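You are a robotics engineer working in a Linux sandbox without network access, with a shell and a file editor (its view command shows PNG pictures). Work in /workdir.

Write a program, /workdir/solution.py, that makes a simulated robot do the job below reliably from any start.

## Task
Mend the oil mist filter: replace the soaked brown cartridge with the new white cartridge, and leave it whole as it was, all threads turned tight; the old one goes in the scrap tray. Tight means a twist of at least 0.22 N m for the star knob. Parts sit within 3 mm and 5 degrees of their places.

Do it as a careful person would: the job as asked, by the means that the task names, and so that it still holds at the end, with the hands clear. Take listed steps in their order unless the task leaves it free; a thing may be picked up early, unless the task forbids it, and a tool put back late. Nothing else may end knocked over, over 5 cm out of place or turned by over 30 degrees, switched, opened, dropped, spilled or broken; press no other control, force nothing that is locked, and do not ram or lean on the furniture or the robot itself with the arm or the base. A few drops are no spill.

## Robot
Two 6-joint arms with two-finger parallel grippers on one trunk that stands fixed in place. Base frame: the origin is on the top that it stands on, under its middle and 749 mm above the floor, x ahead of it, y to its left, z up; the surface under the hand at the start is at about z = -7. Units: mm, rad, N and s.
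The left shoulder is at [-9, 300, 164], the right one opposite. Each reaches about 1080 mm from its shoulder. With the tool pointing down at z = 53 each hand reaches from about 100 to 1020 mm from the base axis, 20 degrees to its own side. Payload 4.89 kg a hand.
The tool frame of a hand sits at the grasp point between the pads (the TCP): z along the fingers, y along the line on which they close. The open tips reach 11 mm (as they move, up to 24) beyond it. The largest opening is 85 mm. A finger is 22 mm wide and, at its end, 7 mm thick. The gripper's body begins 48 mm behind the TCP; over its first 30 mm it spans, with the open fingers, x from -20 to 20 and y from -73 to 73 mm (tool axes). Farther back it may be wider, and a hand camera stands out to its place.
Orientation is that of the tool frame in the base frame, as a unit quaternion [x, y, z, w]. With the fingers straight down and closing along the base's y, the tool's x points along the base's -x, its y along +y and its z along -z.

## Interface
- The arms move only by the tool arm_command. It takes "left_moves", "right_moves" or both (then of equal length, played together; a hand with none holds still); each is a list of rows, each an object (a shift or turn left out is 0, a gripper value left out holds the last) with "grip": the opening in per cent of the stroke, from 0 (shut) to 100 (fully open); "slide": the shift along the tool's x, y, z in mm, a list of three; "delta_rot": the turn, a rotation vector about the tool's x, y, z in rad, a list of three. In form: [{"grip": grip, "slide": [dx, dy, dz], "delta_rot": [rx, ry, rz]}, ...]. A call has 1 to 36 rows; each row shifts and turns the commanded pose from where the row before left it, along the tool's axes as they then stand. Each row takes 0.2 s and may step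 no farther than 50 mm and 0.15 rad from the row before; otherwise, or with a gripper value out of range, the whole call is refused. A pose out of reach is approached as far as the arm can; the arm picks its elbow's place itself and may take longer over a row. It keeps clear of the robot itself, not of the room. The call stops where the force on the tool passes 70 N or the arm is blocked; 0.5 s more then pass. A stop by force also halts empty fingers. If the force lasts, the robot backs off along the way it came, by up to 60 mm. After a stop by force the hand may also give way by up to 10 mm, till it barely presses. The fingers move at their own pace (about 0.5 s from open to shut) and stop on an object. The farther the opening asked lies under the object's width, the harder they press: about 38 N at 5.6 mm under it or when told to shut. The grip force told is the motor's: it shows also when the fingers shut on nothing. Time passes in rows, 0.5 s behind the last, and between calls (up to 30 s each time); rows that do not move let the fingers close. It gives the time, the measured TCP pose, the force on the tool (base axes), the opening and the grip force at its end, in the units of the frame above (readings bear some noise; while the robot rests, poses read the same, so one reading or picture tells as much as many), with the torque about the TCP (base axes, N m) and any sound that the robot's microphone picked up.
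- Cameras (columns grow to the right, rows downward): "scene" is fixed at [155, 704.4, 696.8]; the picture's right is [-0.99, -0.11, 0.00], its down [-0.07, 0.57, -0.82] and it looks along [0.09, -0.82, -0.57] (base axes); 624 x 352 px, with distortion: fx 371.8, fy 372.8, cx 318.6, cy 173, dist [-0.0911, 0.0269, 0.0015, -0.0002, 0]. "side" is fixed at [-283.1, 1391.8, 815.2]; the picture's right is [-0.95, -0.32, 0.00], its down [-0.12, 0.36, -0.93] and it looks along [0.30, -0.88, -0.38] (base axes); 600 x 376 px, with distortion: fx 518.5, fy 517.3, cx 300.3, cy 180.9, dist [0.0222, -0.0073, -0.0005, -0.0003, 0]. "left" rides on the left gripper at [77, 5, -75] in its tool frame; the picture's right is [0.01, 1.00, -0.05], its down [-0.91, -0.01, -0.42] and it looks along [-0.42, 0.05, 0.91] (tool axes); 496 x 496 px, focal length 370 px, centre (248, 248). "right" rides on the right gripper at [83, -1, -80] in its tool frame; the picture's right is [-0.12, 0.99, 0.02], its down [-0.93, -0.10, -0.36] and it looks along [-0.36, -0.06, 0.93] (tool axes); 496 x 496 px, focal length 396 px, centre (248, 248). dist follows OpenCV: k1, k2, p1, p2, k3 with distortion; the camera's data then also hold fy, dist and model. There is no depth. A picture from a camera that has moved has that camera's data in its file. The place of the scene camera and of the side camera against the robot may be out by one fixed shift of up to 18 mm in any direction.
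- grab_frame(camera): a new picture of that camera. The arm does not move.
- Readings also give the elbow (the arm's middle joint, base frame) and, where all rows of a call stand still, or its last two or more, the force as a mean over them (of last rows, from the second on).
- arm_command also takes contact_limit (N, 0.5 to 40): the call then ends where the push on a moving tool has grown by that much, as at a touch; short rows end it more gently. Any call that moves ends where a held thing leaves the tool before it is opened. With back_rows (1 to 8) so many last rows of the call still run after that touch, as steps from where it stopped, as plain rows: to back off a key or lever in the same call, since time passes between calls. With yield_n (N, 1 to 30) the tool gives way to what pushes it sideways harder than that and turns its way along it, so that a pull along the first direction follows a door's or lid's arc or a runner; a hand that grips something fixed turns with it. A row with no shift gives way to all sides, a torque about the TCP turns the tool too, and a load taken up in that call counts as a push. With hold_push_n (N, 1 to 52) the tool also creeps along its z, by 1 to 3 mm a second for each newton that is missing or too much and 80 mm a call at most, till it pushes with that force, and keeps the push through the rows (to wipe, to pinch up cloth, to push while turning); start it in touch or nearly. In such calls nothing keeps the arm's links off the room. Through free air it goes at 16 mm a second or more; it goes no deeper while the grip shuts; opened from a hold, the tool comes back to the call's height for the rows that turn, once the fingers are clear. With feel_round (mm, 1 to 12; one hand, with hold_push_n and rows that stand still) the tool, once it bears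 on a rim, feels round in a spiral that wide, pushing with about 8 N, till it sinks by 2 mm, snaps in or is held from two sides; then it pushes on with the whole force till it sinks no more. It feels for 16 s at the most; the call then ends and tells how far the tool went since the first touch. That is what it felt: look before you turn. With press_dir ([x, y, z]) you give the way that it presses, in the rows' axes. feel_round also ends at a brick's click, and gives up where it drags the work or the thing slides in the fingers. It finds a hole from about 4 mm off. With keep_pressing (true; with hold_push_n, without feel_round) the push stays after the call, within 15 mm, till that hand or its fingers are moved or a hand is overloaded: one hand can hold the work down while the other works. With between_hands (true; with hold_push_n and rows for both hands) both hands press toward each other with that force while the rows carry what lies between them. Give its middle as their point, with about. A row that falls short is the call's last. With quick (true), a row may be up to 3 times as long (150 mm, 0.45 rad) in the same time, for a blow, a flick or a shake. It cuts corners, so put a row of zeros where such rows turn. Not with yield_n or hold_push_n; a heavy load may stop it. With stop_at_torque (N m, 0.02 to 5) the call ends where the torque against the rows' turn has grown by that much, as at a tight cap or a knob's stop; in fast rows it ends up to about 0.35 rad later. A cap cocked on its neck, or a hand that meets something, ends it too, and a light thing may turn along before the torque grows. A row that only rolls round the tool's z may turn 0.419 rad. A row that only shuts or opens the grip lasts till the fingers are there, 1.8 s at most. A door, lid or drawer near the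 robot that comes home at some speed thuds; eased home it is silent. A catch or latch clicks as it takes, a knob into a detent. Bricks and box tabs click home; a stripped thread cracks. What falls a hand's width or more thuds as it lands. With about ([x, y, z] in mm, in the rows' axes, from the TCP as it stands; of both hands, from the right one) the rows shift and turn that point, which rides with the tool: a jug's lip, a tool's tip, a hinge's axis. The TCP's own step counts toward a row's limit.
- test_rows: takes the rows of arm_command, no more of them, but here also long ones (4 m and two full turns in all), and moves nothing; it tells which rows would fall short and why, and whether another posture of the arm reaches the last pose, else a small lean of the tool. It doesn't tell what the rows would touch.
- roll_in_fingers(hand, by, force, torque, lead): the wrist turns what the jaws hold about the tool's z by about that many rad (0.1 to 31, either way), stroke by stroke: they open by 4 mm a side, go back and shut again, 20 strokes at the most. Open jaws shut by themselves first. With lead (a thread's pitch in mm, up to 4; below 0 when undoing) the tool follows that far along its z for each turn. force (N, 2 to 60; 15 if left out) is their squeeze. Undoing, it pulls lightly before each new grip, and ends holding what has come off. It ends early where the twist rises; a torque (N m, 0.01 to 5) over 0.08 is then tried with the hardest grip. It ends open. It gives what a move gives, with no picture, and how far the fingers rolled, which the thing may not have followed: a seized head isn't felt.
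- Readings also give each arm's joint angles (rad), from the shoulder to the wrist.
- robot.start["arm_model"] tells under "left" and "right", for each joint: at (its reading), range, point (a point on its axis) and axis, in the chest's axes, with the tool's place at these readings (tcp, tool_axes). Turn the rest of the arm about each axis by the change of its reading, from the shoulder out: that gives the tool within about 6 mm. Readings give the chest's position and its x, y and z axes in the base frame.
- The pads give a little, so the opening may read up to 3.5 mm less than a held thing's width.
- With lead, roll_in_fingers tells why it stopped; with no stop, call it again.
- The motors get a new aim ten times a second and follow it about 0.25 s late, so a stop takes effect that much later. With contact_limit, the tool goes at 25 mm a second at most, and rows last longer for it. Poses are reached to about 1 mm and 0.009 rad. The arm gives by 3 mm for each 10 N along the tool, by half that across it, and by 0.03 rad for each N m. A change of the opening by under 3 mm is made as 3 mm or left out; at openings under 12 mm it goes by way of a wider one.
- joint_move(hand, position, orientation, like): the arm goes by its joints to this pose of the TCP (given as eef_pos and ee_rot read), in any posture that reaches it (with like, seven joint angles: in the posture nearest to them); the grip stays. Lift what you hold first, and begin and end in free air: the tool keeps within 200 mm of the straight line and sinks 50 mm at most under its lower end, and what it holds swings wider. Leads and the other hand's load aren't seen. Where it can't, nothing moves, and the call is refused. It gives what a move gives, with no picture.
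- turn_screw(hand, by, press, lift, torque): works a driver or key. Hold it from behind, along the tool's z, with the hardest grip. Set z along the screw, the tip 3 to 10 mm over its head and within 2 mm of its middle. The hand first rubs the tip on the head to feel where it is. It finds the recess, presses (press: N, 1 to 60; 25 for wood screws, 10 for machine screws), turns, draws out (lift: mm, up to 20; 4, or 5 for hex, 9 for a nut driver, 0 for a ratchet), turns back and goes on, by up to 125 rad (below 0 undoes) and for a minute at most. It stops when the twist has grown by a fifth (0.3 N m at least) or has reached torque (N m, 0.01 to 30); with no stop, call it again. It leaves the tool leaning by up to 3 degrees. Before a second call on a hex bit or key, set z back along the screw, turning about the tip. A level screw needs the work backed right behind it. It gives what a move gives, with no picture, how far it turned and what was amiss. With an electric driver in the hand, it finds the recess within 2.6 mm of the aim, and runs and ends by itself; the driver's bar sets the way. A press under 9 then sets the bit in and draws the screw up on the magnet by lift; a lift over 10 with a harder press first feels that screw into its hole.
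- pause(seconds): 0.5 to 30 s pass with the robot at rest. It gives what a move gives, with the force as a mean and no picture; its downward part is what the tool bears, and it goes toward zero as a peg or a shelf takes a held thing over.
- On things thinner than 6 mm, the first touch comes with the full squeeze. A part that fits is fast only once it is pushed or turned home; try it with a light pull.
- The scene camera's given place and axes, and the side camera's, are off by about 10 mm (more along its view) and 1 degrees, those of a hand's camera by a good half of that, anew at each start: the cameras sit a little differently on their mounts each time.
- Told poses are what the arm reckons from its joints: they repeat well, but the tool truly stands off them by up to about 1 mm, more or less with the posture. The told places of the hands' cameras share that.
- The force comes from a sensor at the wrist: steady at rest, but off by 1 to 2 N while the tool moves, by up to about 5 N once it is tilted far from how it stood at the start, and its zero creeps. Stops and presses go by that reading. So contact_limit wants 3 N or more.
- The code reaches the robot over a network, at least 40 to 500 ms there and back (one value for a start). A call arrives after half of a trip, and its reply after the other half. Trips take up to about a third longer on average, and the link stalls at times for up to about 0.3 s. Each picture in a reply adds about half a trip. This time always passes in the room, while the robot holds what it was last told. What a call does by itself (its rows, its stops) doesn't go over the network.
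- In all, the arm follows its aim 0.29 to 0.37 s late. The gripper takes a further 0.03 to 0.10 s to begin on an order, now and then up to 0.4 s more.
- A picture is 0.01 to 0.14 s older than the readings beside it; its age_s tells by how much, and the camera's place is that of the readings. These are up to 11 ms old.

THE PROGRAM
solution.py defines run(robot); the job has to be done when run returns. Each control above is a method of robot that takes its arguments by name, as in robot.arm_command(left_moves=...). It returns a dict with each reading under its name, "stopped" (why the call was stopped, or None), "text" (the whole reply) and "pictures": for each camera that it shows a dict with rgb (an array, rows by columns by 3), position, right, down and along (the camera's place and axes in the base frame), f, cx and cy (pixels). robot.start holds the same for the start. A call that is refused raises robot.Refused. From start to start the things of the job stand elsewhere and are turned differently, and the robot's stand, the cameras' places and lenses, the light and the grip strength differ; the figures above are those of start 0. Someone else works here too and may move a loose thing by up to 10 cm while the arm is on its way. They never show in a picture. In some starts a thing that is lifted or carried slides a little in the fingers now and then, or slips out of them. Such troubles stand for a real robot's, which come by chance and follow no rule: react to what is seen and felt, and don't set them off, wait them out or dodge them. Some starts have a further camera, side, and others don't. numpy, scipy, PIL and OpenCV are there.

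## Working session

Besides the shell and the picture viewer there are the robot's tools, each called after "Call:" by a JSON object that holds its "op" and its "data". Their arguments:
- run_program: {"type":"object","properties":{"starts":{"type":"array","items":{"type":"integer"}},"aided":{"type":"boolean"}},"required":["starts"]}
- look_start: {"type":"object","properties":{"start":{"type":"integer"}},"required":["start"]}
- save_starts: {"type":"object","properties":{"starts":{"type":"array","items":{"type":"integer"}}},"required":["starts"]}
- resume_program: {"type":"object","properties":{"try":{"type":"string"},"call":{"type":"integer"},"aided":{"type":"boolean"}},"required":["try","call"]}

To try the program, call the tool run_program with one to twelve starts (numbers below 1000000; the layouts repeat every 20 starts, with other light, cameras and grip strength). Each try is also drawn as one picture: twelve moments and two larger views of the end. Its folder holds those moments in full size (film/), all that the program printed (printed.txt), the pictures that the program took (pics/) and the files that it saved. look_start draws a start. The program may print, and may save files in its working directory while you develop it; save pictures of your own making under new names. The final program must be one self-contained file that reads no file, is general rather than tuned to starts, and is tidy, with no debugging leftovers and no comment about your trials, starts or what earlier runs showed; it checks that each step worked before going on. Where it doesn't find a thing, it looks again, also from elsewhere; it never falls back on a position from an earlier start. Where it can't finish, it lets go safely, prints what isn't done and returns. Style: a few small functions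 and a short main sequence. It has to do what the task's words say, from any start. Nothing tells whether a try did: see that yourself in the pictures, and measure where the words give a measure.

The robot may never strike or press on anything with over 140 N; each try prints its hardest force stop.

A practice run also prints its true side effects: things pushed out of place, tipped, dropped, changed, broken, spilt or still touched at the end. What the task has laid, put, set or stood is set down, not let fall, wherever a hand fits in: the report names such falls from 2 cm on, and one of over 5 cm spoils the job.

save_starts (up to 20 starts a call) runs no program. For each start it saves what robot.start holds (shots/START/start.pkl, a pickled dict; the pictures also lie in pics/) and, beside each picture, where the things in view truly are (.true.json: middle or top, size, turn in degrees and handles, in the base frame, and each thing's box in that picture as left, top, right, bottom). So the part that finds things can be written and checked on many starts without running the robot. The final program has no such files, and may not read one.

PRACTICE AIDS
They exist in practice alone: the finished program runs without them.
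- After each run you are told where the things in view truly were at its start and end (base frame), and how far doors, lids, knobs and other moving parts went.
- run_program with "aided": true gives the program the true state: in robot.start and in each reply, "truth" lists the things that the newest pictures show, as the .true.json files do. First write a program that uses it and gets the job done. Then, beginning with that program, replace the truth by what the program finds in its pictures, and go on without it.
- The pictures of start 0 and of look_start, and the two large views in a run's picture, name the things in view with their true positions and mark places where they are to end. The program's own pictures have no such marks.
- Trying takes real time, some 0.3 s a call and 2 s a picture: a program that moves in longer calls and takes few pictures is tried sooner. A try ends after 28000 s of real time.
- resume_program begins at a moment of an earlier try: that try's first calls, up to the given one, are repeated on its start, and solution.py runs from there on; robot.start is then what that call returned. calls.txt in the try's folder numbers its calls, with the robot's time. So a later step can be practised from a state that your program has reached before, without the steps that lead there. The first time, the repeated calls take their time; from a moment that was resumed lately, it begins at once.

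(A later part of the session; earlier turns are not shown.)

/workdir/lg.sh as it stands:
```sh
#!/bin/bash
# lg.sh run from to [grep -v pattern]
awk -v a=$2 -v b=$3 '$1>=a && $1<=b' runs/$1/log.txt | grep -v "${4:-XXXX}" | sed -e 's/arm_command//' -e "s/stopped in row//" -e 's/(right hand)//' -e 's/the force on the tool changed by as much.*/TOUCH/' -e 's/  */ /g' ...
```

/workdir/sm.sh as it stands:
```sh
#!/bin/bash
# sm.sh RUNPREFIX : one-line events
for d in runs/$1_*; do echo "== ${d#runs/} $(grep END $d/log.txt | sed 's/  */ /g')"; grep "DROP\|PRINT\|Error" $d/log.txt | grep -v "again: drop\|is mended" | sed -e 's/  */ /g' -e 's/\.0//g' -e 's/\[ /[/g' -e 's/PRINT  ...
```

```bash
cd /workdir; f(){ ./lg.sh $1 $2 $3 "test\|thread\|near\|search" | sed 's/seat \[[^]]*\] //' | cut -c1-120; echo; }; f 022_start14 384 610;  ./sm.sh 023 80 | grep -v slipped; f 023_start13 480 800 | tail -22; f 022_start9 431 560
```

```text
 384 687 DROP hood from [204. -27. 268.] rests [-68.0, 177.0, 29.0] tilt 90
 384 687 PRINT Trying the hood again: drop 
 491 886 FOUND hood [-75.8 193.3 29.1] tilt 90.2 err [19.1 63.4 0.2] tilt 90
 492 886 choose hood [-59.7 221.5 30.2] yaw 1.05 lean -0.10 room [24. 19. 53. 63. 38.]
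 501 907 [-59.7, 221.5, 29.3] w 0.0 F [-0.6, 0.9, 0.3] Tz 0.04 ['heard: thud, thud']
 501 907 PRINT Trying the hood again: the fingers missed it 
 502 908 [-59.7, 221.5, 29.3] w 22.1 F [-0.4, 0.9, 0.5] Tz 0.05 ['heard: thud, thud, thud']
 568 998 FOUND hood [59.1 348.4 30.5] tilt 87.2 err [1115.9 -128.8 741.9] tilt 90
 608 998 PRINT Trying the hood again: the hand finds no way to reach the hood or its place 

== 023_start10  767 1345 END cpu 106 pics 128
== 023_start13 1879 2984 END cpu 649 pics 260
 592 1221 hood again: the hand finds no way to reach the hood or its place 
 711 1398 hood again: the hand finds no way to reach the hood or its place 
 816 1505 hood again: the hand finds no way to reach the hood or its place 
 932 1680 hood again: the hand finds no way to reach the hood or its place 
1064 1879 hood again: the hand finds no way to reach the hood or its place 
1142 1990 hood again: the hand finds no way to reach the hood or its place 
1220 2106 hood again: the hand finds no way to reach the hood or its place 
1339 2263 hood again: the hand finds no way to reach the hood or its place 
1458 2416 hood again: the hand finds no way to reach the hood or its place 
1577 2571 hood again: the hand finds no way to reach the hood or its place 
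1748 2771 hood again: the hand finds no way to reach the hood or its place 
1867 2939 hood again: the hand finds no way to reach the hood or its place 
1879 2984 the hood does not get to its place 
== 023_start15  708 1271 END cpu 79 pics 118
== 023_start5  667 1242 END cpu 73 pics 113
== 023_start6  698 1166 END cpu 88 pics 118
 486 1078 [150.5, -128.0, 72.1] w 72.3 F [0.3, 0.2, -0.3] Tz 0.0 [' 36 : TOUCH
 486 1078 WIDTH A 72.3 72.3
 496 1093 FOUND hood [151. -127.6 102.5] tilt 0.8 err [-0.7 0.5 0.8] tilt 0
 502 1106 FOUND hood [151. -127.9 102.2] tilt 0.8 err [-0.6 0.6 0.5] tilt 0
 503 1106 choose hood [150.5 -127.5 61.7] yaw 0.82 lean -0.60 room [56. 53. 102. 119. 99.]
 514 1130 PICKED hood w 72.3 [22.7 -0. -34.4] [0.6 1.5 -1.1]
 521 1144 [150.6, -128.1, 126.4] w 42.3 F [0.7, 0.3, -1.2] Tz -0.02 [' 4 : the held thing left the tool; the commanded p
 552 1221 FOUND hood [88.2 15.8 28.9] tilt 90.1 err [1.9 0.1 -0. ] tilt 90
 592 1221 PRINT Trying the hood again: the hand finds no way to reach the hood or its place 
 671 1398 FOUND hood [87.1 16. 29.3] tilt 89.8 err [1.1 0.3 0.1] tilt 90
 711 1398 PRINT Trying the hood again: the hand finds no way to reach the hood or its place 
 776 1505 FOUND hood [87.1 15.9 29.2] tilt 89.7 err [1. 0.2 -0. ] tilt 90

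 431 807 DROP new cartridge from [289. -134. 287.] rests [144.0, 2.0, 26.0] tilt 90
 431 807 PRINT Trying the new cartridge again: drop 
 465 865 FOUND new cartridge [164.7 -29.7 26.5] tilt 89.3 err [1.2 0. 0.1] tilt 90
 466 865 choose new cartridge [148.6 -3.4 28.4] yaw 2.12 lean -1.10 room [18. -1. 37. 39. 61.]
 470 879 [148.5, -3.3, 33.0] w 77.3 F [-0.3, 0.0, 3.3] Tz 0.04 [' 15 : TOUCH
 471 881 PICKED new cartridge w 57.6 [7.1 -0. 32.4] [-0.3 0.1 11.4]
 482 882 choose new cartridge [155.4 -86.7 44.3] yaw -0.82 lean -0.90 room [33. 33. 69. 24. 131.]
 486 901 [155.5, -86.5, 40.9] w 55.9 F [0.4, 0.1, -1.6] Tz 0.02 [' 30 : TOUCH
 518 956 FOUND new cartridge [178. -127.5 25.5] tilt 90.0 err [1.3 0.4 -0.6] tilt 90
 519 956 choose new cartridge [161.8 -110.5 29.1] yaw -0.81 lean -0.70 room [17. 17. 75. 31. 127.]
 528 979 PICKED new cartridge w 55.2 [-20.9 -0. -12.2] [0.1 0.1 -1.2]
 549 981 choose new cartridge [164.6 -119.2 59.8] yaw 2.03 lean 0.60 room [47. 47. 36. 86. 142.]
 552 1000 PRINT Trying the new cartridge again: the arm fell short of its aim [164.8 -118.9 61.1 2. 0.6]
```

```bash
cd /workdir && ls && wc -l final.py harness.py drop.py && sed -n 1,330p final.py
```

```text
aided.py
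base.py
dev.py
drop.py
e1.py
e2.py
e3.py
exp1.py
exp2.py
exp3.py
exp4.py
f.sh
final.py
final_v2.py
harness.py
lg.sh
mont.py
off.py
pics
pv.py
runs
shots
slides.py
sm.sh
solution.py
start0
t1.py
t2.py
t3.py
t4.py
t5.py
t6.py
t7.py
t8.py
t9.py
tr.py
vis.py
  965 final.py
   58 harness.py
   30 drop.py
 1053 total
"""Replace the cartridge of the oil mist filter, using the right hand and its camera.

Knob, hood and retainer are taken off the rod and stood on the table, the old cartridge goes in
the tray, and all goes back round the new cartridge. Each part is looked at before and after it
is moved, and is moved again if it is not where it belongs. Units: mm, rad, N.
"""
from collections import namedtuple
from contextlib import suppress
from operator import itemgetter

import cv2
import numpy as np
from numpy.linalg import norm
from scipy import ndimage
from scipy.optimize import least_squares
from scipy.spatial.transform import Rotation

UP = np.array([0.0, 0.0, 1.0])
RNG = np.random.default_rng(0)
CELL = 5
GRID = np.dstack(np.mgrid[-100:700:CELL, -760:480:CELL]).astype(np.float32)   # the cells of the table's map
EASY_POSE = np.array([350, -100, 0, 0.4, 0])
OVERVIEWS = np.array([[[340, -280, 470, 0, -0.3], [330, -50, 470, 0, -0.3], [310, 170, 470, 0.6, -0.3]],
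                      [[420, -520, 450, -0.4, -0.3], [440, -130, 430, 0.3, -0.2], [370, 190, 420, 0.9, 0]],
                      [[300, -220, 440, 0.2, -0.5], [280, 0, 440, 0.2, -0.5], [270, 170, 440, -0.1, -0.45]]])
STILL = {"slide": [0, 0, 0]}

# Colours: hue, hue tolerance, least and most saturation, least and most brightness (OpenCV's HSV).
RED, GREEN, BLACK = (1, 9, 105, 255, 30, 255), (68, 24, 50, 255, 12, 255), (0, 90, 0, 90, 0, 150)
BRASS, YELLOW, WHITE = (27, 12, 35, 255, 80, 255), (27, 10, 100, 255, 70, 255), (0, 90, 0, 75, 0, 255)

# Round parts at nominal size; depths count down from the middle of the top face.
#   rims: sharp edges (radius, depth, relative height of six lobes)
#   solids: cylinders (radius, upper depth, lower depth)
#   paint: circles inside the coloured material (radius, depth)
#   hold, fallen_hold: width and depth at which the part is gripped when upright, and when fallen
#   tips: the depth that the fingertips must not pass; lean: the hand's, for the rod to pass the palm
Part = namedtuple("Part", "name colour rims solids paint hold fallen_hold tips lean")
KNOB = Part("star knob", RED, ((16.3, 0, 0.1), (18.8, 2.3, 0.1), (18.8, 13.7, 0.1), (11, 24, 0)),
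            ((16.9, 0, 16), (11, 16, 24)), ((14, 3), (14, 12)), (38, 8), (38, 8), 22.5, 0)
HOOD = Part("hood", BLACK, ((4.75, 0, 0), (17.9, 0, 0), (38, 16, 0), (38, 21.8, 0), (37, 114, 0)),
            ((17.9, 0, 16), (38, 16, 21.8), (37, 21.8, 114)), ((14, 4), (33, 19)), (76, 32), (75, 34), 60, 0)
RETAINER = Part("retainer", BRASS,
                ((4.75, 0, 0), (10.8, 0, 0), (10.8, 14, 0), (23.8, 14, 0), (23.8, 18, 0), (4.75, 18, 0)),
                ((10.8, 0, 14), (23.8, 14, 18)), ((8, 1), (21, 16)), (22, 7), (48, 16), 13, 0)
OLD = Part("old cartridge", GREEN, ((11, 0, 0), (25.9, 0, 0), (25.9, 4, 0), (25.9, 70, 0), (11, 70, 0)),
           ((25.9, 0, 70),), ((17, 1), (23, 2)), (52, 9), (52, 25), 50, -0.6)
NEW = OLD._replace(name="new cartridge")

# The filter at nominal size: heights over the table, and the thread.
TOPS = {KNOB: 195, HOOD: 170, RETAINER: 144, OLD: 126, NEW: 126}
ROD_TOP, BOWL_TOP, PITCH = 179, 62, 1.25
TIGHT = 0.42   # N m at the wrist, which leaves the knob well over the 0.22 asked for
STROKE = 2.6   # the wrist turns the knob between minus and plus this angle
SLIDE = 35     # how far a part can slide down in the fingers and still be held


class Mishap(Exception):
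    """A step did not work."""


# ------------------------------------------------------------------------------------ geometry

class Pose(namedtuple("Pose", "top axis")):
    """The middle of a part's top face, and the direction from its foot to its top."""

    @property
    def tilt(self):
        return np.arctan2(norm(self.axis[:2]), self.axis[2])

    @property
    def heading(self):
        return np.arctan2(self.axis[1], self.axis[0])

    @property
    def fallen(self):
        return self.tilt > 0.35

    def at(self, depth):
        return self.top - depth * self.axis


def at_height(point, z):
    return np.array([point[0], point[1], z])


def raised(pose, z):
    """The hand pose, lifted to at least this height."""
    return np.r_[pose[:2], max(pose[2], z), pose[3:]]


def wrap(angle):
    return (angle + np.pi) % (2 * np.pi) - np.pi


def polar(radius, angle, depth):
    return np.stack(np.broadcast_arrays(radius * np.cos(angle), radius * np.sin(angle), -depth), -1)


def lowest(part, tilt):
    """How far a tilted part reaches below the middle of its top face, at nominal size."""
    return np.max([radius * abs(np.sin(tilt)) + depth * np.cos(tilt) for radius, depth, _ in part.rims], axis=0)


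def orientation(yaw, lean):
    """Tool axes with the fingers closing level; a lean below zero raises the camera."""
    return Rotation.from_euler("ZY", [yaw, -lean]).as_matrix() * [-1, 1, -1]


def grid_at(z):
    return np.dstack([GRID, np.full(GRID.shape[:2], z)])


def cells_near(start, end, distance):
    way = (end - start)[:2]
    share = np.clip((GRID - start[:2]) @ way / (way @ way + 1e-6), 0, 1)
    return norm(GRID - start[:2] - share[..., None] * way, axis=2) < distance


# -------------------------------------------------------------------------------------- vision

def sample(image, pixels):
    return cv2.remap(image.astype(np.float32, copy=False), pixels, None, cv2.INTER_LINEAR)


def edge_fields(rgb):
    """Presence and direction (as a doubled angle) of an edge at each pixel, from coarse to fine."""
    image = cv2.GaussianBlur(np.sqrt(rgb.astype(np.float32) + 10), (0, 0), 0.9)
    gx, gy = (cv2.Sobel(image, -1, *way, scale=1 / 8) for way in ((1, 0), (0, 1)))
    xx, yy, xy = (gx * gx).sum(2), (gy * gy).sum(2), (gx * gy).sum(2)
    field = np.dstack([yy - xx, -2 * xy]) / (cv2.dilate(xx + yy, np.ones((5, 5))) + 0.03)[..., None]
    return [cv2.GaussianBlur(field, (0, 0), blur) * np.float32(np.hypot(1, blur)) for blur in (5, 2.2, 0.8)]


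class View:
    """A picture and its camera, corrected by a shift, a turn and a change of focal length."""

    def __init__(self, picture, correction, table_colour):
        axes = np.array([picture["right"], picture["down"], picture["along"]]).T
        self.position = picture["position"] + axes @ correction[:3]
        self.axes = axes @ Rotation.from_rotvec(correction[3:6]).as_matrix()
        self.focal = picture["f"] * (1 + correction[6])
        self.centre = np.array([picture["cx"], picture["cy"]])
        self.rgb = cv2.blur(picture["rgb"], (3, 3))
        self.edges = edge_fields(picture["rgb"])
        contrast = np.log((self.rgb + 8.0) / (table_colour + 8.0))
        self.light = contrast.mean(2)
        self.bare = (norm(contrast - self.light[..., None], axis=2) < 0.11) & (abs(self.light + 0.2) < 0.55)

    def project(self, points):
        local = (points - self.position) @ self.axes
        return (local[..., :2] / np.maximum(local[..., 2:], 1) * self.focal + self.centre).astype(np.float32)

    def from_above(self, image, z):
        return sample(image, self.project(grid_at(z)))

    def coloured(self, colour):
        """The pixels that have this colour and do not look like the table."""
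        hue, tolerance, pale, vivid, dark, bright = colour
        h, s, v = cv2.cvtColor(self.rgb, cv2.COLOR_RGB2HSV).astype(int).transpose(2, 0, 1)
        return (~self.bare & (abs((h - hue + 90) % 180 - 90) <= tolerance)
                & (pale <= s) & (s <= vivid) & (dark <= v) & (v <= bright))

    def table_maps(self, z):
        """The cells of the table that look bare, yellow and white."""
        masks = self.bare, self.coloured(YELLOW), self.coloured(WHITE) & (self.light > 0)
        return [self.from_above(mask, z + rise) > 0.8 for mask, rise in zip(masks, (0, 15, 0))]


def outline(part, eyes):
    """Points on the part's rims and, as each eye sees them, its sides; and the edges' directions."""
    points, ways = [], []
    for radius, depth, lobes in part.rims:
        angles = np.tile(np.linspace(0, 2 * np.pi, int(18 + radius + 200 * lobes), endpoint=False), (len(eyes), 1))
        here, ahead = (polar(radius * (1 + lobes * np.cos(6 * a)), a, depth) for a in (angles, angles + 0.01))
        points.append(here)
        ways.append((ahead - here) * 100 / radius)
    for radius, upper, lower in part.solids:
        half = np.arccos(np.minimum(1, radius / norm(eyes[:, :2], axis=1, keepdims=True)))
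        for side in (-half, half):
            points.append(polar(radius, np.arctan2(eyes[:, 1:2], eyes[:, :1]) + side, np.arange(upper + 2, lower, 4)))
            ways.append(np.zeros_like(points[-1]) + UP)
    return np.hstack(points), np.hstack(ways)


def unhidden(part, points, eyes):
    """Which points none of the part's own cylinders hides from the eyes."""
    rays = eyes[:, None] - points
    nearest = -(rays * points)[..., :2].sum(-1) / (rays[..., :2] ** 2).sum(-1)
    visible = np.ones(nearest.shape, bool)
    for radius, upper, lower in part.solids:
        a, b = ((-depth - points[..., 2]) / rays[..., 2] for depth in (upper + 0.2, lower - 0.2))
        enter, leave = np.maximum(np.minimum(a, b), 0), np.maximum(a, b)
        closest = points + rays * np.clip(nearest, enter, leave)[..., None]
        visible &= (leave < 0) | (np.hypot(closest[..., 0], closest[..., 1]) > radius - 0.2)
    return visible


class Matcher:
    """Fits a part's shape to pictures. A trial pose holds x, y, z, the tilt about x and y, and the spin."""

    def __init__(self, part, scale, views, prior=lambda trials: np.ones(len(trials))):
        self.part, self.scale, self.views, self.prior = part, scale, views, prior
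        self.masks = [view.coloured(part.colour).astype(np.float32) for view in views]
        self.paint = np.vstack([polar(radius, np.arange(12) * np.pi / 6, depth) for radius, depth in part.paint])

    def score(self, trials, level):
        """How well edges and colour agree with each trial pose: about 0.1 by chance, 1 at best."""
        turns = Rotation.from_rotvec(trials[:, 3:] * [1, 1, 0]) * Rotation.from_rotvec(trials[:, 3:] * UP)
        back = turns.inv().as_matrix()
        edges = weights = colour = shares = 0
        for view, mask in zip(self.views, self.masks):
            eyes = (back @ (view.position - trials[:, :3])[..., None])[..., 0] / self.scale
            points, ways = outline(self.part, eyes)
            here, ahead, inside = (view.project(trials[:, None, :3] + self.scale * local @ back)
                                   for local in (points, points + ways, self.paint))
            u, v = (ahead - here).transpose(2, 0, 1)
            field = sample(view.edges[level], here)
            agreement = (field[..., 0] * (u * u - v * v) + field[..., 1] * 2 * u * v) / (u * u + v * v + 1e-9)
            weight = unhidden(self.part, points, eyes) * np.hypot(u, v)
            edges += (np.minimum(agreement, 1) * weight).sum(1)
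            share = 0.25 + 0.75 * (abs(inside - view.centre) < view.centre).all(2).mean(1)
            weights += weight.sum(1) * share
            colour += sample(mask, inside).mean(1)
            shares += share
        return (edges / (weights + 1e-9) + 0.1) * (0.2 + 0.8 * colour / shares)

    def fit(self, trials, spread, rounds):
        """Breed the best trials, from coarse edges to fine; gives the best score and pose."""
        for level, count in enumerate(rounds):
            for step in range(count):
                scores = self.score(trials, level) * self.prior(trials)
                best = trials[np.argsort(-scores)[:14]]
                a, b, c = best[RNG.integers(len(best), size=(3, 120))]
                noise = RNG.normal(size=a.shape) * spread * 0.3 ** (level + step / count)
                trials = np.r_[best, a + (b - c) * RNG.random((120, 1)) + noise * RNG.random((120, 1))]
        return scores.max(), Pose(best[0, :3], Rotation.from_rotvec(best[0, 3:] * [1, 1, 0]).apply(UP))

    def near(self, pose):
        middle = np.r_[pose.top, polar(pose.tilt, pose.heading + np.pi / 2, 0)]
        spread = np.array([5, 5, 8, 0.08, 0.08, 1])
        return self.fit(middle + RNG.normal(size=(1000, 6)) * RNG.random((1000, 1)) * spread, spread, (0, 9, 14))

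    def search(self, levels, tilts):
        """The best fit anywhere, begun at those places on the levels where the pictures agree on the colour."""
        votes = np.array([sum(view.from_above(mask, z) for view, mask in zip(self.views, self.masks))
                          for z in levels], float) ** 4 + 1e-9
        votes = np.ravel(votes / (ndimage.uniform_filter(votes.mean(0), 20) + 0.05))   # small patches count too
        places = np.reshape([grid_at(z) for z in levels], (-1, 3))
        fits = []
        for tilt in tilts:
            heading, spin = RNG.random((2, 30000)) * 2 * np.pi
            turns = polar(tilt, heading, 0)
            tops = RNG.choice(places, len(turns), p=votes / votes.sum())
            tops -= self.scale * Rotation.from_rotvec(turns).apply(RNG.choice(self.paint, len(turns)))
            trials = np.c_[tops, turns[:, :2], spin]
            trials = trials[np.argsort(self.prior(trials) == 0)[:2500]]
            fits.append(self.fit(trials, np.array([8, 8, 8, 0.2, 0.2, 0.4]), (7, 9, 12)))
        return max(fits, key=itemgetter(0))


def solve_camera(sightings):
    """The camera's correction, the knob's top and the parts' scale that explain where the knob appeared."""
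    def misfit(unknown):
        shift, turn, zoom, top, scale = np.split(unknown, [3, 6, 7, 10])
        terms = [shift / 5, turn / 0.01, zoom / 0.015, (scale - 1) / 0.05]
        for view, pose in sightings:
            seen = (pose.top - view.position) @ view.axes * scale * (1 + zoom * UP)
            error = Rotation.from_rotvec(-turn).apply((top - view.position) @ view.axes - shift) - seen
            terms.append((error - 0.85 * seen * (error @ seen) / (seen @ seen)) / 0.15)
        return np.concatenate(terms)
    best = least_squares(misfit, np.r_[np.zeros(7), sightings[0][1].top, 1], x_scale="jac", loss="soft_l1").x
    return best[:7], best[7:10], best[10]


def thickest_patch(mask):
    mask = ndimage.binary_opening(ndimage.binary_fill_holes(mask), iterations=3)
    labels = ndimage.label(mask)[0]
    return mask & (labels == labels.flat[ndimage.distance_transform_edt(mask).argmax()])


def leaflet_heights(cells):
    """The leaflet leans back from its front edge, which stands on the table."""
    if not cells.any():
        return np.zeros(cells.shape)
    corners = cv2.approxPolyDP(cv2.convexHull(GRID[cells]), 12, True)[:, 0]
    sides = np.roll(corners, -1, axis=0) - corners
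    front = np.argmax(-sides[:, 1] - 0.8 * abs(sides[:, 0]))
    behind = (GRID - corners[front]) @ [-sides[front, 1], sides[front, 0]] / norm(sides[front])
    return np.clip(1.75 * behind + 25, 5, 290)


# ---------------------------------------------------------------------------------------- hand

class Hand:
    """One arm. Its poses hold x, y, z, the yaw (not wrapped) and the lean."""

    def __init__(self, robot, side):
        self.robot, self.side, self.reply = robot, side, robot.start
        self.base = np.array(robot.start["arm_model"][side]["point"][0])
        self.yaw, self.lean, self.aim = self.measured_angles()
        self.least_width = 0   # fingers that shut farther than this have lost what they held

    def read(self, name):
        return np.array(self.reply[f"{self.side}_{name}"], float)

    @property
    def position(self):
        return self.read("eef_pos")

    @property
    def pose(self):
        return np.r_[self.position, self.yaw, self.lean]

    @property
    def holds(self):
        return self.read("width") > self.least_width > 0

    def measured_angles(self):
        joints, axes = self.read("joint angles"), Rotation.from_quat(self.read("ee_rot")).as_matrix()
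        rough = (joints[0] - joints[6]) * (1 if self.side == "right" else -1)
        return rough + wrap(np.arctan2(-axes[0, 1], axes[1, 1]) - rough), np.arctan2(-axes[2, 0], -axes[2, 2]), axes

    def play(self, rows, **guard):
        """Play the rows; tells whether the guard ended them. Any other stop is a mishap."""
        for first in range(0, len(rows), 36):
            self.reply = self.robot.arm_command(**{f"{self.side}_moves": rows[first:first + 36]}, **guard)
            stop = self.reply["stopped"] or ""
            if stop:
                self.yaw, self.lean, self.aim = self.measured_angles()
```

```bash
cd /workdir && sed -n 330,640p final.py
```

```text
                self.yaw, self.lean, self.aim = self.measured_angles()
            if "left the tool" in stop or self.read("width") < self.least_width:
                raise Mishap("it slipped from the fingers")
            if stop and not guard:
                raise Mishap(stop)
            if stop:
                return True
        return False

    def rows_through(self, waypoints, step, turn):
        here, axes, rows = self.pose, self.aim, []
        for goal in waypoints:
            count = int(max(norm((goal - here)[:3]) / step, norm((goal - here)[3:]) / turn)) + 1
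            for pose in np.linspace(here, goal, count + 1)[1:]:
                turned = orientation(*pose[3:])
                rows.append({"slide": ((pose - here)[:3] @ axes).tolist(),
                             "delta_rot": Rotation.from_matrix(axes.T @ turned).as_rotvec().tolist()})
                here, axes = pose, turned
        return rows

    def reaches(self, waypoints):
        for fineness in (4, 2, 1):
            rows = self.rows_through(waypoints, 100 / fineness, 0.45 / fineness)
            if len(rows) <= 36:
                return "every row is in reach" in self.robot.test_rows(**{f"{self.side}_moves": rows})["text"]
        return False

    def follow(self, waypoints, step=40, touch=None):
        """Go through the poses in straight lines; with a touch force, tells whether a touch ended the move."""
        rows, goal = self.rows_through(waypoints, step, 0.125), waypoints[-1]
        self.yaw, self.lean, self.aim = *goal[3:], orientation(*goal[3:])
        touched = self.play(rows, contact_limit=touch) if touch else self.play(rows + [STILL])
        if not touched and norm(self.position - goal[:3]) > 10:
            self.yaw, self.lean, self.aim = self.measured_angles()
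            raise Mishap("the arm fell short of its aim")
        return touched

    def shift(self, offset, step=10, touch=None):
        return self.follow([self.pose + np.r_[offset, 0, 0]], step, touch)

    def lower_to(self, z, step=3, touch=4.5):
        return self.shift((z - self.position[2]) * UP, step, touch)

    def rise_to(self, z):
        """Go straight up if the arm can, or else edge toward an easier pose on the way."""
        goals = [raised(self.pose + share * (raised(EASY_POSE, self.pose[2]) - self.pose), z)
                 for share in (0, 0.1, 0.3, 0.6)]
        self.follow([next((goal for goal in goals if self.reaches([goal])), goals[0])], step=20)

    def centre_over(self, point):
        for _ in range(4):
            error = at_height(point[:2] - self.position[:2], 0)
            if norm(error) > 0.5:
                self.shift(0.8 * error)

    def grip(self, opening):
        self.least_width = 0
        self.play([{"grip": float(min(100, opening / 0.85))}])
        if opening == 0:
            self.least_width = self.read("width") - 8

    def roll_to(self, wrist, step=0.4, **guard):
        """Turn the upright hand's last joint to this angle, which grows clockwise as seen from above."""
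        angle = wrist - self.read("joint angles")[6]
        count = int(abs(angle) / step) + 1
        self.yaw, self.lean, self.aim = self.yaw - angle, 0, self.aim @ Rotation.from_rotvec(angle * UP).as_matrix()
        return self.play([{"delta_rot": [0, 0, angle / count]}] * count, **guard)

    def bearing(self, point):
        """The angle of the first joint that puts the wrist over this point."""
        x, y = point[:2] - self.base[:2]
        return np.arctan2(y, x) - np.arcsin(134 / max(134, np.hypot(x, y)))

    def spheres(self, pose, opening):
        """Centres and radii of spheres that cover the fingertips, gripper, camera and wrist."""
        axes, tip = orientation(*pose[3:]), opening / 2 + 5
        local = np.array([[0, tip, 5, 11], [0, -tip, 5, 11], [0, 52, -48, 22], [0, -52, -48, 22], [0, 0, -75, 30],
                          [80, 0, -88, 32], [0, 0, -120, 44], [0, 0, -180, 44], [0, 0, -242, 52]])
        centres = pose[:3] + local[:, :3] @ axes.T
        left = polar(1, self.bearing(centres[-1]) + np.pi / 2, 0)
        inward = np.cross(left, axes[:, 2])
        wrist = centres[-1] + 100 * inward / norm(inward) - np.outer([0, 64, 127], left)
        return np.r_[centres, wrist], np.r_[local[:, 3], 52, 48, 55]


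# --------------------------------------------------------------------------------------- bench

class Bench:
    """What is known of the table and the parts, and how the hand gets about among them."""

    def __init__(self, hand):
        self.hand = hand
        self.correction, self.scale = np.zeros(7), 1.0
        self.table, self.table_colour = 0.0, np.zeros(3)
        self.rod = None                               # the top of the filter's rod
        self.bare = self.tray = self.leaflet = None   # cells of the map
        self.poses = {}                               # where each part was last
        self.held = self.in_hand = None               # the held part, and its pose in the tool frame
        self.dropped = None                           # a part that fell, and has not been picked up since
        self.chosen = []                              # the hand poses already used for the present part
        self.tight = False

    def look(self):
        picture = self.hand.robot.grab_frame(camera=self.hand.side)["pictures"][self.hand.side]
        return View(picture, self.correction, self.table_colour)

    def overview(self, attempt):
        """Three pictures of the whole table; each attempt takes them from other places."""
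        hand, views, poses = self.hand, [], OVERVIEWS[attempt % len(OVERVIEWS)]
        hand.rise_to(300)
        for pose in poses if hand.position[1] < -50 else poses[::-1]:
            with suppress(Mishap):
                hand.follow([pose])
            views.append(self.look())
        return views

    def survey(self, attempt=0):
        """Map the bare table, the tray and the leaflet."""
        views = self.overview(attempt)
        bare, yellow, white = np.any([view.table_maps(self.table) for view in views], axis=0)
        self.bare = ndimage.binary_opening(bare, iterations=2)
        taken = ~self.bare & ~cells_near(self.rod, self.rod, 85)
        self.leaflet = ndimage.binary_dilation(thickest_patch(white & taken), iterations=2)
        self.tray = thickest_patch(yellow & taken & ~self.leaflet)
        return views

    def foot(self, part):
        return self.poses[part].at(self.scale * lowest(part, 0))

    def seat(self, part):
        return at_height(self.rod, self.table + self.scale * TOPS[part])

    def on_rod(self, part):
        return norm((self.poses[part].top + self.foot(part))[:2] / 2 - self.rod[:2]) < 25

    def heights(self, without):
        """How high things reach over each cell of the table, leaving out one part."""
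        unknown = 75.0
        heights = np.where(self.bare, 0, np.where(cells_near(self.rod, self.rod, 100), 15, unknown))
        heights[ndimage.binary_dilation(self.tray, iterations=3) & ~self.bare] = 32
        heights[self.leaflet] = leaflet_heights(self.leaflet)[self.leaflet]
        bodies = [(at, at, radius, top) for at, radius, top in (
            (self.rod, 54 * self.scale, BOWL_TOP * self.scale), (self.rod, 8, ROD_TOP * self.scale),
            (np.zeros(3), 65, 600), (self.hand.base * [1, -1, 1], 90, 600))]   # bowl, rod, trunk, other arm
        for part, pose in self.poses.items():
            radius, foot = self.scale * lowest(part, np.pi / 2), self.foot(part)
            heights[cells_near(pose.top, foot, radius + 25) & (heights == unknown)] = 0
            if part is not without:
                top = max(pose.top[2], foot[2]) + radius * np.sin(pose.tilt) - self.table
                bodies.append((pose.top, foot, radius + 3, top))
        return np.max([heights] + [top * cells_near(a, b, radius) for a, b, radius, top in bodies], axis=0)

    def columns(self, without):
        heights = ndimage.maximum_filter(self.heights(without), 2)[::2, ::2]
        return np.c_[GRID[::2, ::2][heights > 0] - CELL / 2, heights[heights > 0] + self.table]

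    def room(self, columns, pose, opening):
        """The gap between each sphere of the arm and the nearest thing."""
        centres, radii = self.hand.spheres(pose, opening)
        gaps = centres[:, None] - columns[norm(columns[:, :2] - centres[7, :2], axis=1) < 300]
        gaps[..., 2] = np.maximum(gaps[..., 2], 0)
        return np.minimum(norm(gaps, axis=2).min(1, initial=300), centres[:, 2] - self.table + 5) - radii

    def is_clear(self, columns, pose):
        """Whether the arm and its load pass well over everything."""
        if self.held is not None:
            foot = pose[:3] + orientation(*pose[3:]) @ self.in_hand.at(self.scale * lowest(self.held, 0))
            below = norm(columns[:, :2] - foot[:2], axis=1) < lowest(self.held, np.pi / 2) + 20
            if foot[2] < columns[below, 2].max(initial=self.table) + 28:
                return False
        return self.room(columns, pose, 85).min() > 12

    def route(self, goal):
        """Waypoints: up, across no higher than it takes to clear the things on the table, and down."""
        columns = self.columns(self.held)
        columns = columns[columns[:, 2] < 350]
        for level in range(70, 381, 10):
            across = raised(self.hand.pose, level), raised(goal, level)
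            if all(self.is_clear(columns, pose) for pose in np.linspace(*across, 14)):
                break
        return [*across, goal]

    def travel(self, goal):
        for waypoint in self.route(goal):
            if norm(waypoint - self.hand.pose) > 2.5 or norm((waypoint - self.hand.pose)[3:]) > 1e-3:
                self.hand.follow([waypoint], step=40 if self.held is None else 25)

    def choose(self, options, part, opening):
        """Of the options (a cost and a hand pose), the cheapest that leaves the arm room and is in reach."""
        columns = self.columns(part)

        def cost(option):
            room = self.room(columns, option[1], opening)
            repeats = sum(norm((option[1] - pose) / [15, 15, 15, 0.35, 0.25]) < 1 for pose in self.chosen)
            return option[0] + 0.5 * repeats + (np.maximum(30 - room, 0) ** 2 / 400 + np.maximum(3 - room, 0)).sum()

        for _, pose in sorted(options, key=cost)[:60]:
            if self.hand.reaches(self.route(pose) + [raised(pose, pose[2] + 65)]):
                self.chosen.append(pose)
                return pose
        raise Mishap(f"the hand finds no way to reach the {part.name} or its place")


# ------------------------------------------------------------------------------------- finding

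def sight_knob(view, height):
    return Matcher(KNOB, 1, [view]).search(height + np.arange(-20, 21, 10), [0])


def find_filter(bench):
    for attempt in range(3):
        views = bench.overview(attempt)
        middle = np.vstack([view.from_above(view.rgb, 0)[(abs(GRID - [240, 0]) < [140, 320]).all(2)] for view in views])
        bench.table_colour = np.median(middle[middle.any(1)], axis=0)
        score, pose = max((sight_knob(view, TOPS[KNOB]) for view in views), key=itemgetter(0))
        if score > 0.55 and abs(pose.top[2] - TOPS[KNOB]) < 70:
            return at_height(pose.top, TOPS[KNOB])
    raise Mishap("the filter is nowhere to be seen")


def calibrate(bench):
    """Find the filter; correct the camera by seeing the knob from several sides and by touching it."""
    hand, sightings = bench.hand, []
    top = find_filter(bench)
    for *offset, yaw in ((0, 0, 140, 0), (0, 60, 120, 0), (60, 0, 120, 0), (0, -60, 120, 0), (0, 0, 140, -1.5),
                         (0, 0, 40, -1.5), (0, 0, 30, 0), (0, 0, 40, 1.6), (0, 0, 140, 1.6)):
        hand.follow([np.r_[top + offset, yaw, 0]])
        view = bench.look()
        score, pose = sight_knob(view, top[2])
        if score > 0.5:
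            sightings.append((view, pose))
            correction, top, scale = solve_camera(sightings)
    if len(sightings) < 6:
        raise Mishap("the knob does not show clearly enough to measure the filter")
    hand.grip(0)
    hand.shift(top + 55 * UP - hand.position, step=25)
    if not hand.lower_to(top[2], step=1, touch=4):
        raise Mishap("the knob is not where it was seen")
    height = hand.position[2] - finger_reach(0)
    hand.shift(60 * UP)
    hand.grip(85)
    correction[:3] += (height - top[2]) * sightings[0][0].axes[2]
    bench.correction, bench.scale, bench.table = correction, scale, height - TOPS[KNOB] * scale
    bench.rod = at_height(top, bench.table + ROD_TOP * scale)
    bench.poses = {part: Pose(bench.seat(part), UP) for part in (KNOB, HOOD, RETAINER, OLD)}


def matcher_for(bench, part, views, tried=()):
    """A matcher that looks only where the part can rest: not in the leaflet's drawings, nor where its twin is."""
    cells = ndimage.binary_dilation(ndimage.binary_fill_holes(bench.bare) | bench.tray, iterations=10)
    cells &= ~ndimage.binary_erosion(bench.leaflet, iterations=5, border_value=1)
    cells |= cells_near(bench.rod, bench.rod, 90)
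    for other, pose in bench.poses.items():
        if other is not part and other.colour == part.colour:
            cells &= ~cells_near(pose.top, bench.foot(other), 32)
    for pose in tried:
        cells &= ~cells_near(pose.top, pose.top, 130)
    look_alike = ndimage.binary_dilation(bench.tray, iterations=7) & (part.colour is BRASS)
    weights = cells * np.where(look_alike, 0.7, 1)

    def prior(trials):
        tilts, from_rod = norm(trials[:, 3:5], axis=1), norm(trials[:, :2] - bench.rod[:2], axis=1)
        gaps = trials[:, 2] - bench.scale * lowest(part, tilts) - bench.table
        rests = (gaps > -6) & ((gaps < 20) | (from_rod < 70)) & ((tilts < 0.7) | (from_rod > 12))
        return rests * ndimage.map_coordinates(weights, (trials[:, :2] - GRID[0, 0]).T / CELL, order=0)

    return Matcher(part, bench.scale, views, prior)


def search(bench, matcher):
    return matcher.search(np.arange(bench.table + 5, bench.rod[2] + 50, 10), np.linspace(0, np.pi, 5))


def guesses(bench, part):
    """Where to look for a part: where it was last, then wherever new overviews suggest."""
    if part in bench.poses:
        yield bench.poses[part]
    for attempt in range(3):
        views, tried = bench.survey(attempt), []
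        for _ in range(3):
            tried.append(search(bench, matcher_for(bench, part, views, tried))[1])
            yield tried[-1]


def look_down_on(bench, part, point):
    """Pictures from two sides, with the hand above the point or, where it can't be, leaning beside it."""
    above = at_height(point, max(bench.table + 190, point[2] + 90))
    views = []
    for side in (-1.1, 1.1):
        wish = bench.hand.bearing(above) + side
        above = bench.route(np.r_[above, wish, 0])[1][:3]
        options = [(abs(yaw - wish) - 4 * lean, np.r_[above - polar(200 * lean, yaw, 0), yaw, lean])
                   for yaw in wish + np.linspace(-1.2, 1.2, 9) for lean in (0, -0.3, -0.6)]
        bench.travel(bench.choose(options, part, 85))
        views.append(bench.look())
    return views


def examine(bench, part, guess):
    """The best match near the guess, and the pictures; a part that stands where expected is more credible."""
    matcher = matcher_for(bench, part, look_down_on(bench, part, guess.top))
    score, pose = matcher.near(guess)
    if norm(pose.top - guess.top) < 8 and not pose.fallen:
        score *= 1.4
    if score < 0.75:
        score, pose = max((score, pose), search(bench, matcher), key=itemgetter(0))
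    return score, pose, matcher.views


def find(bench, part):
    """Note the part's pose and give its pictures. The weaker a match, the more places are looked at first."""
```

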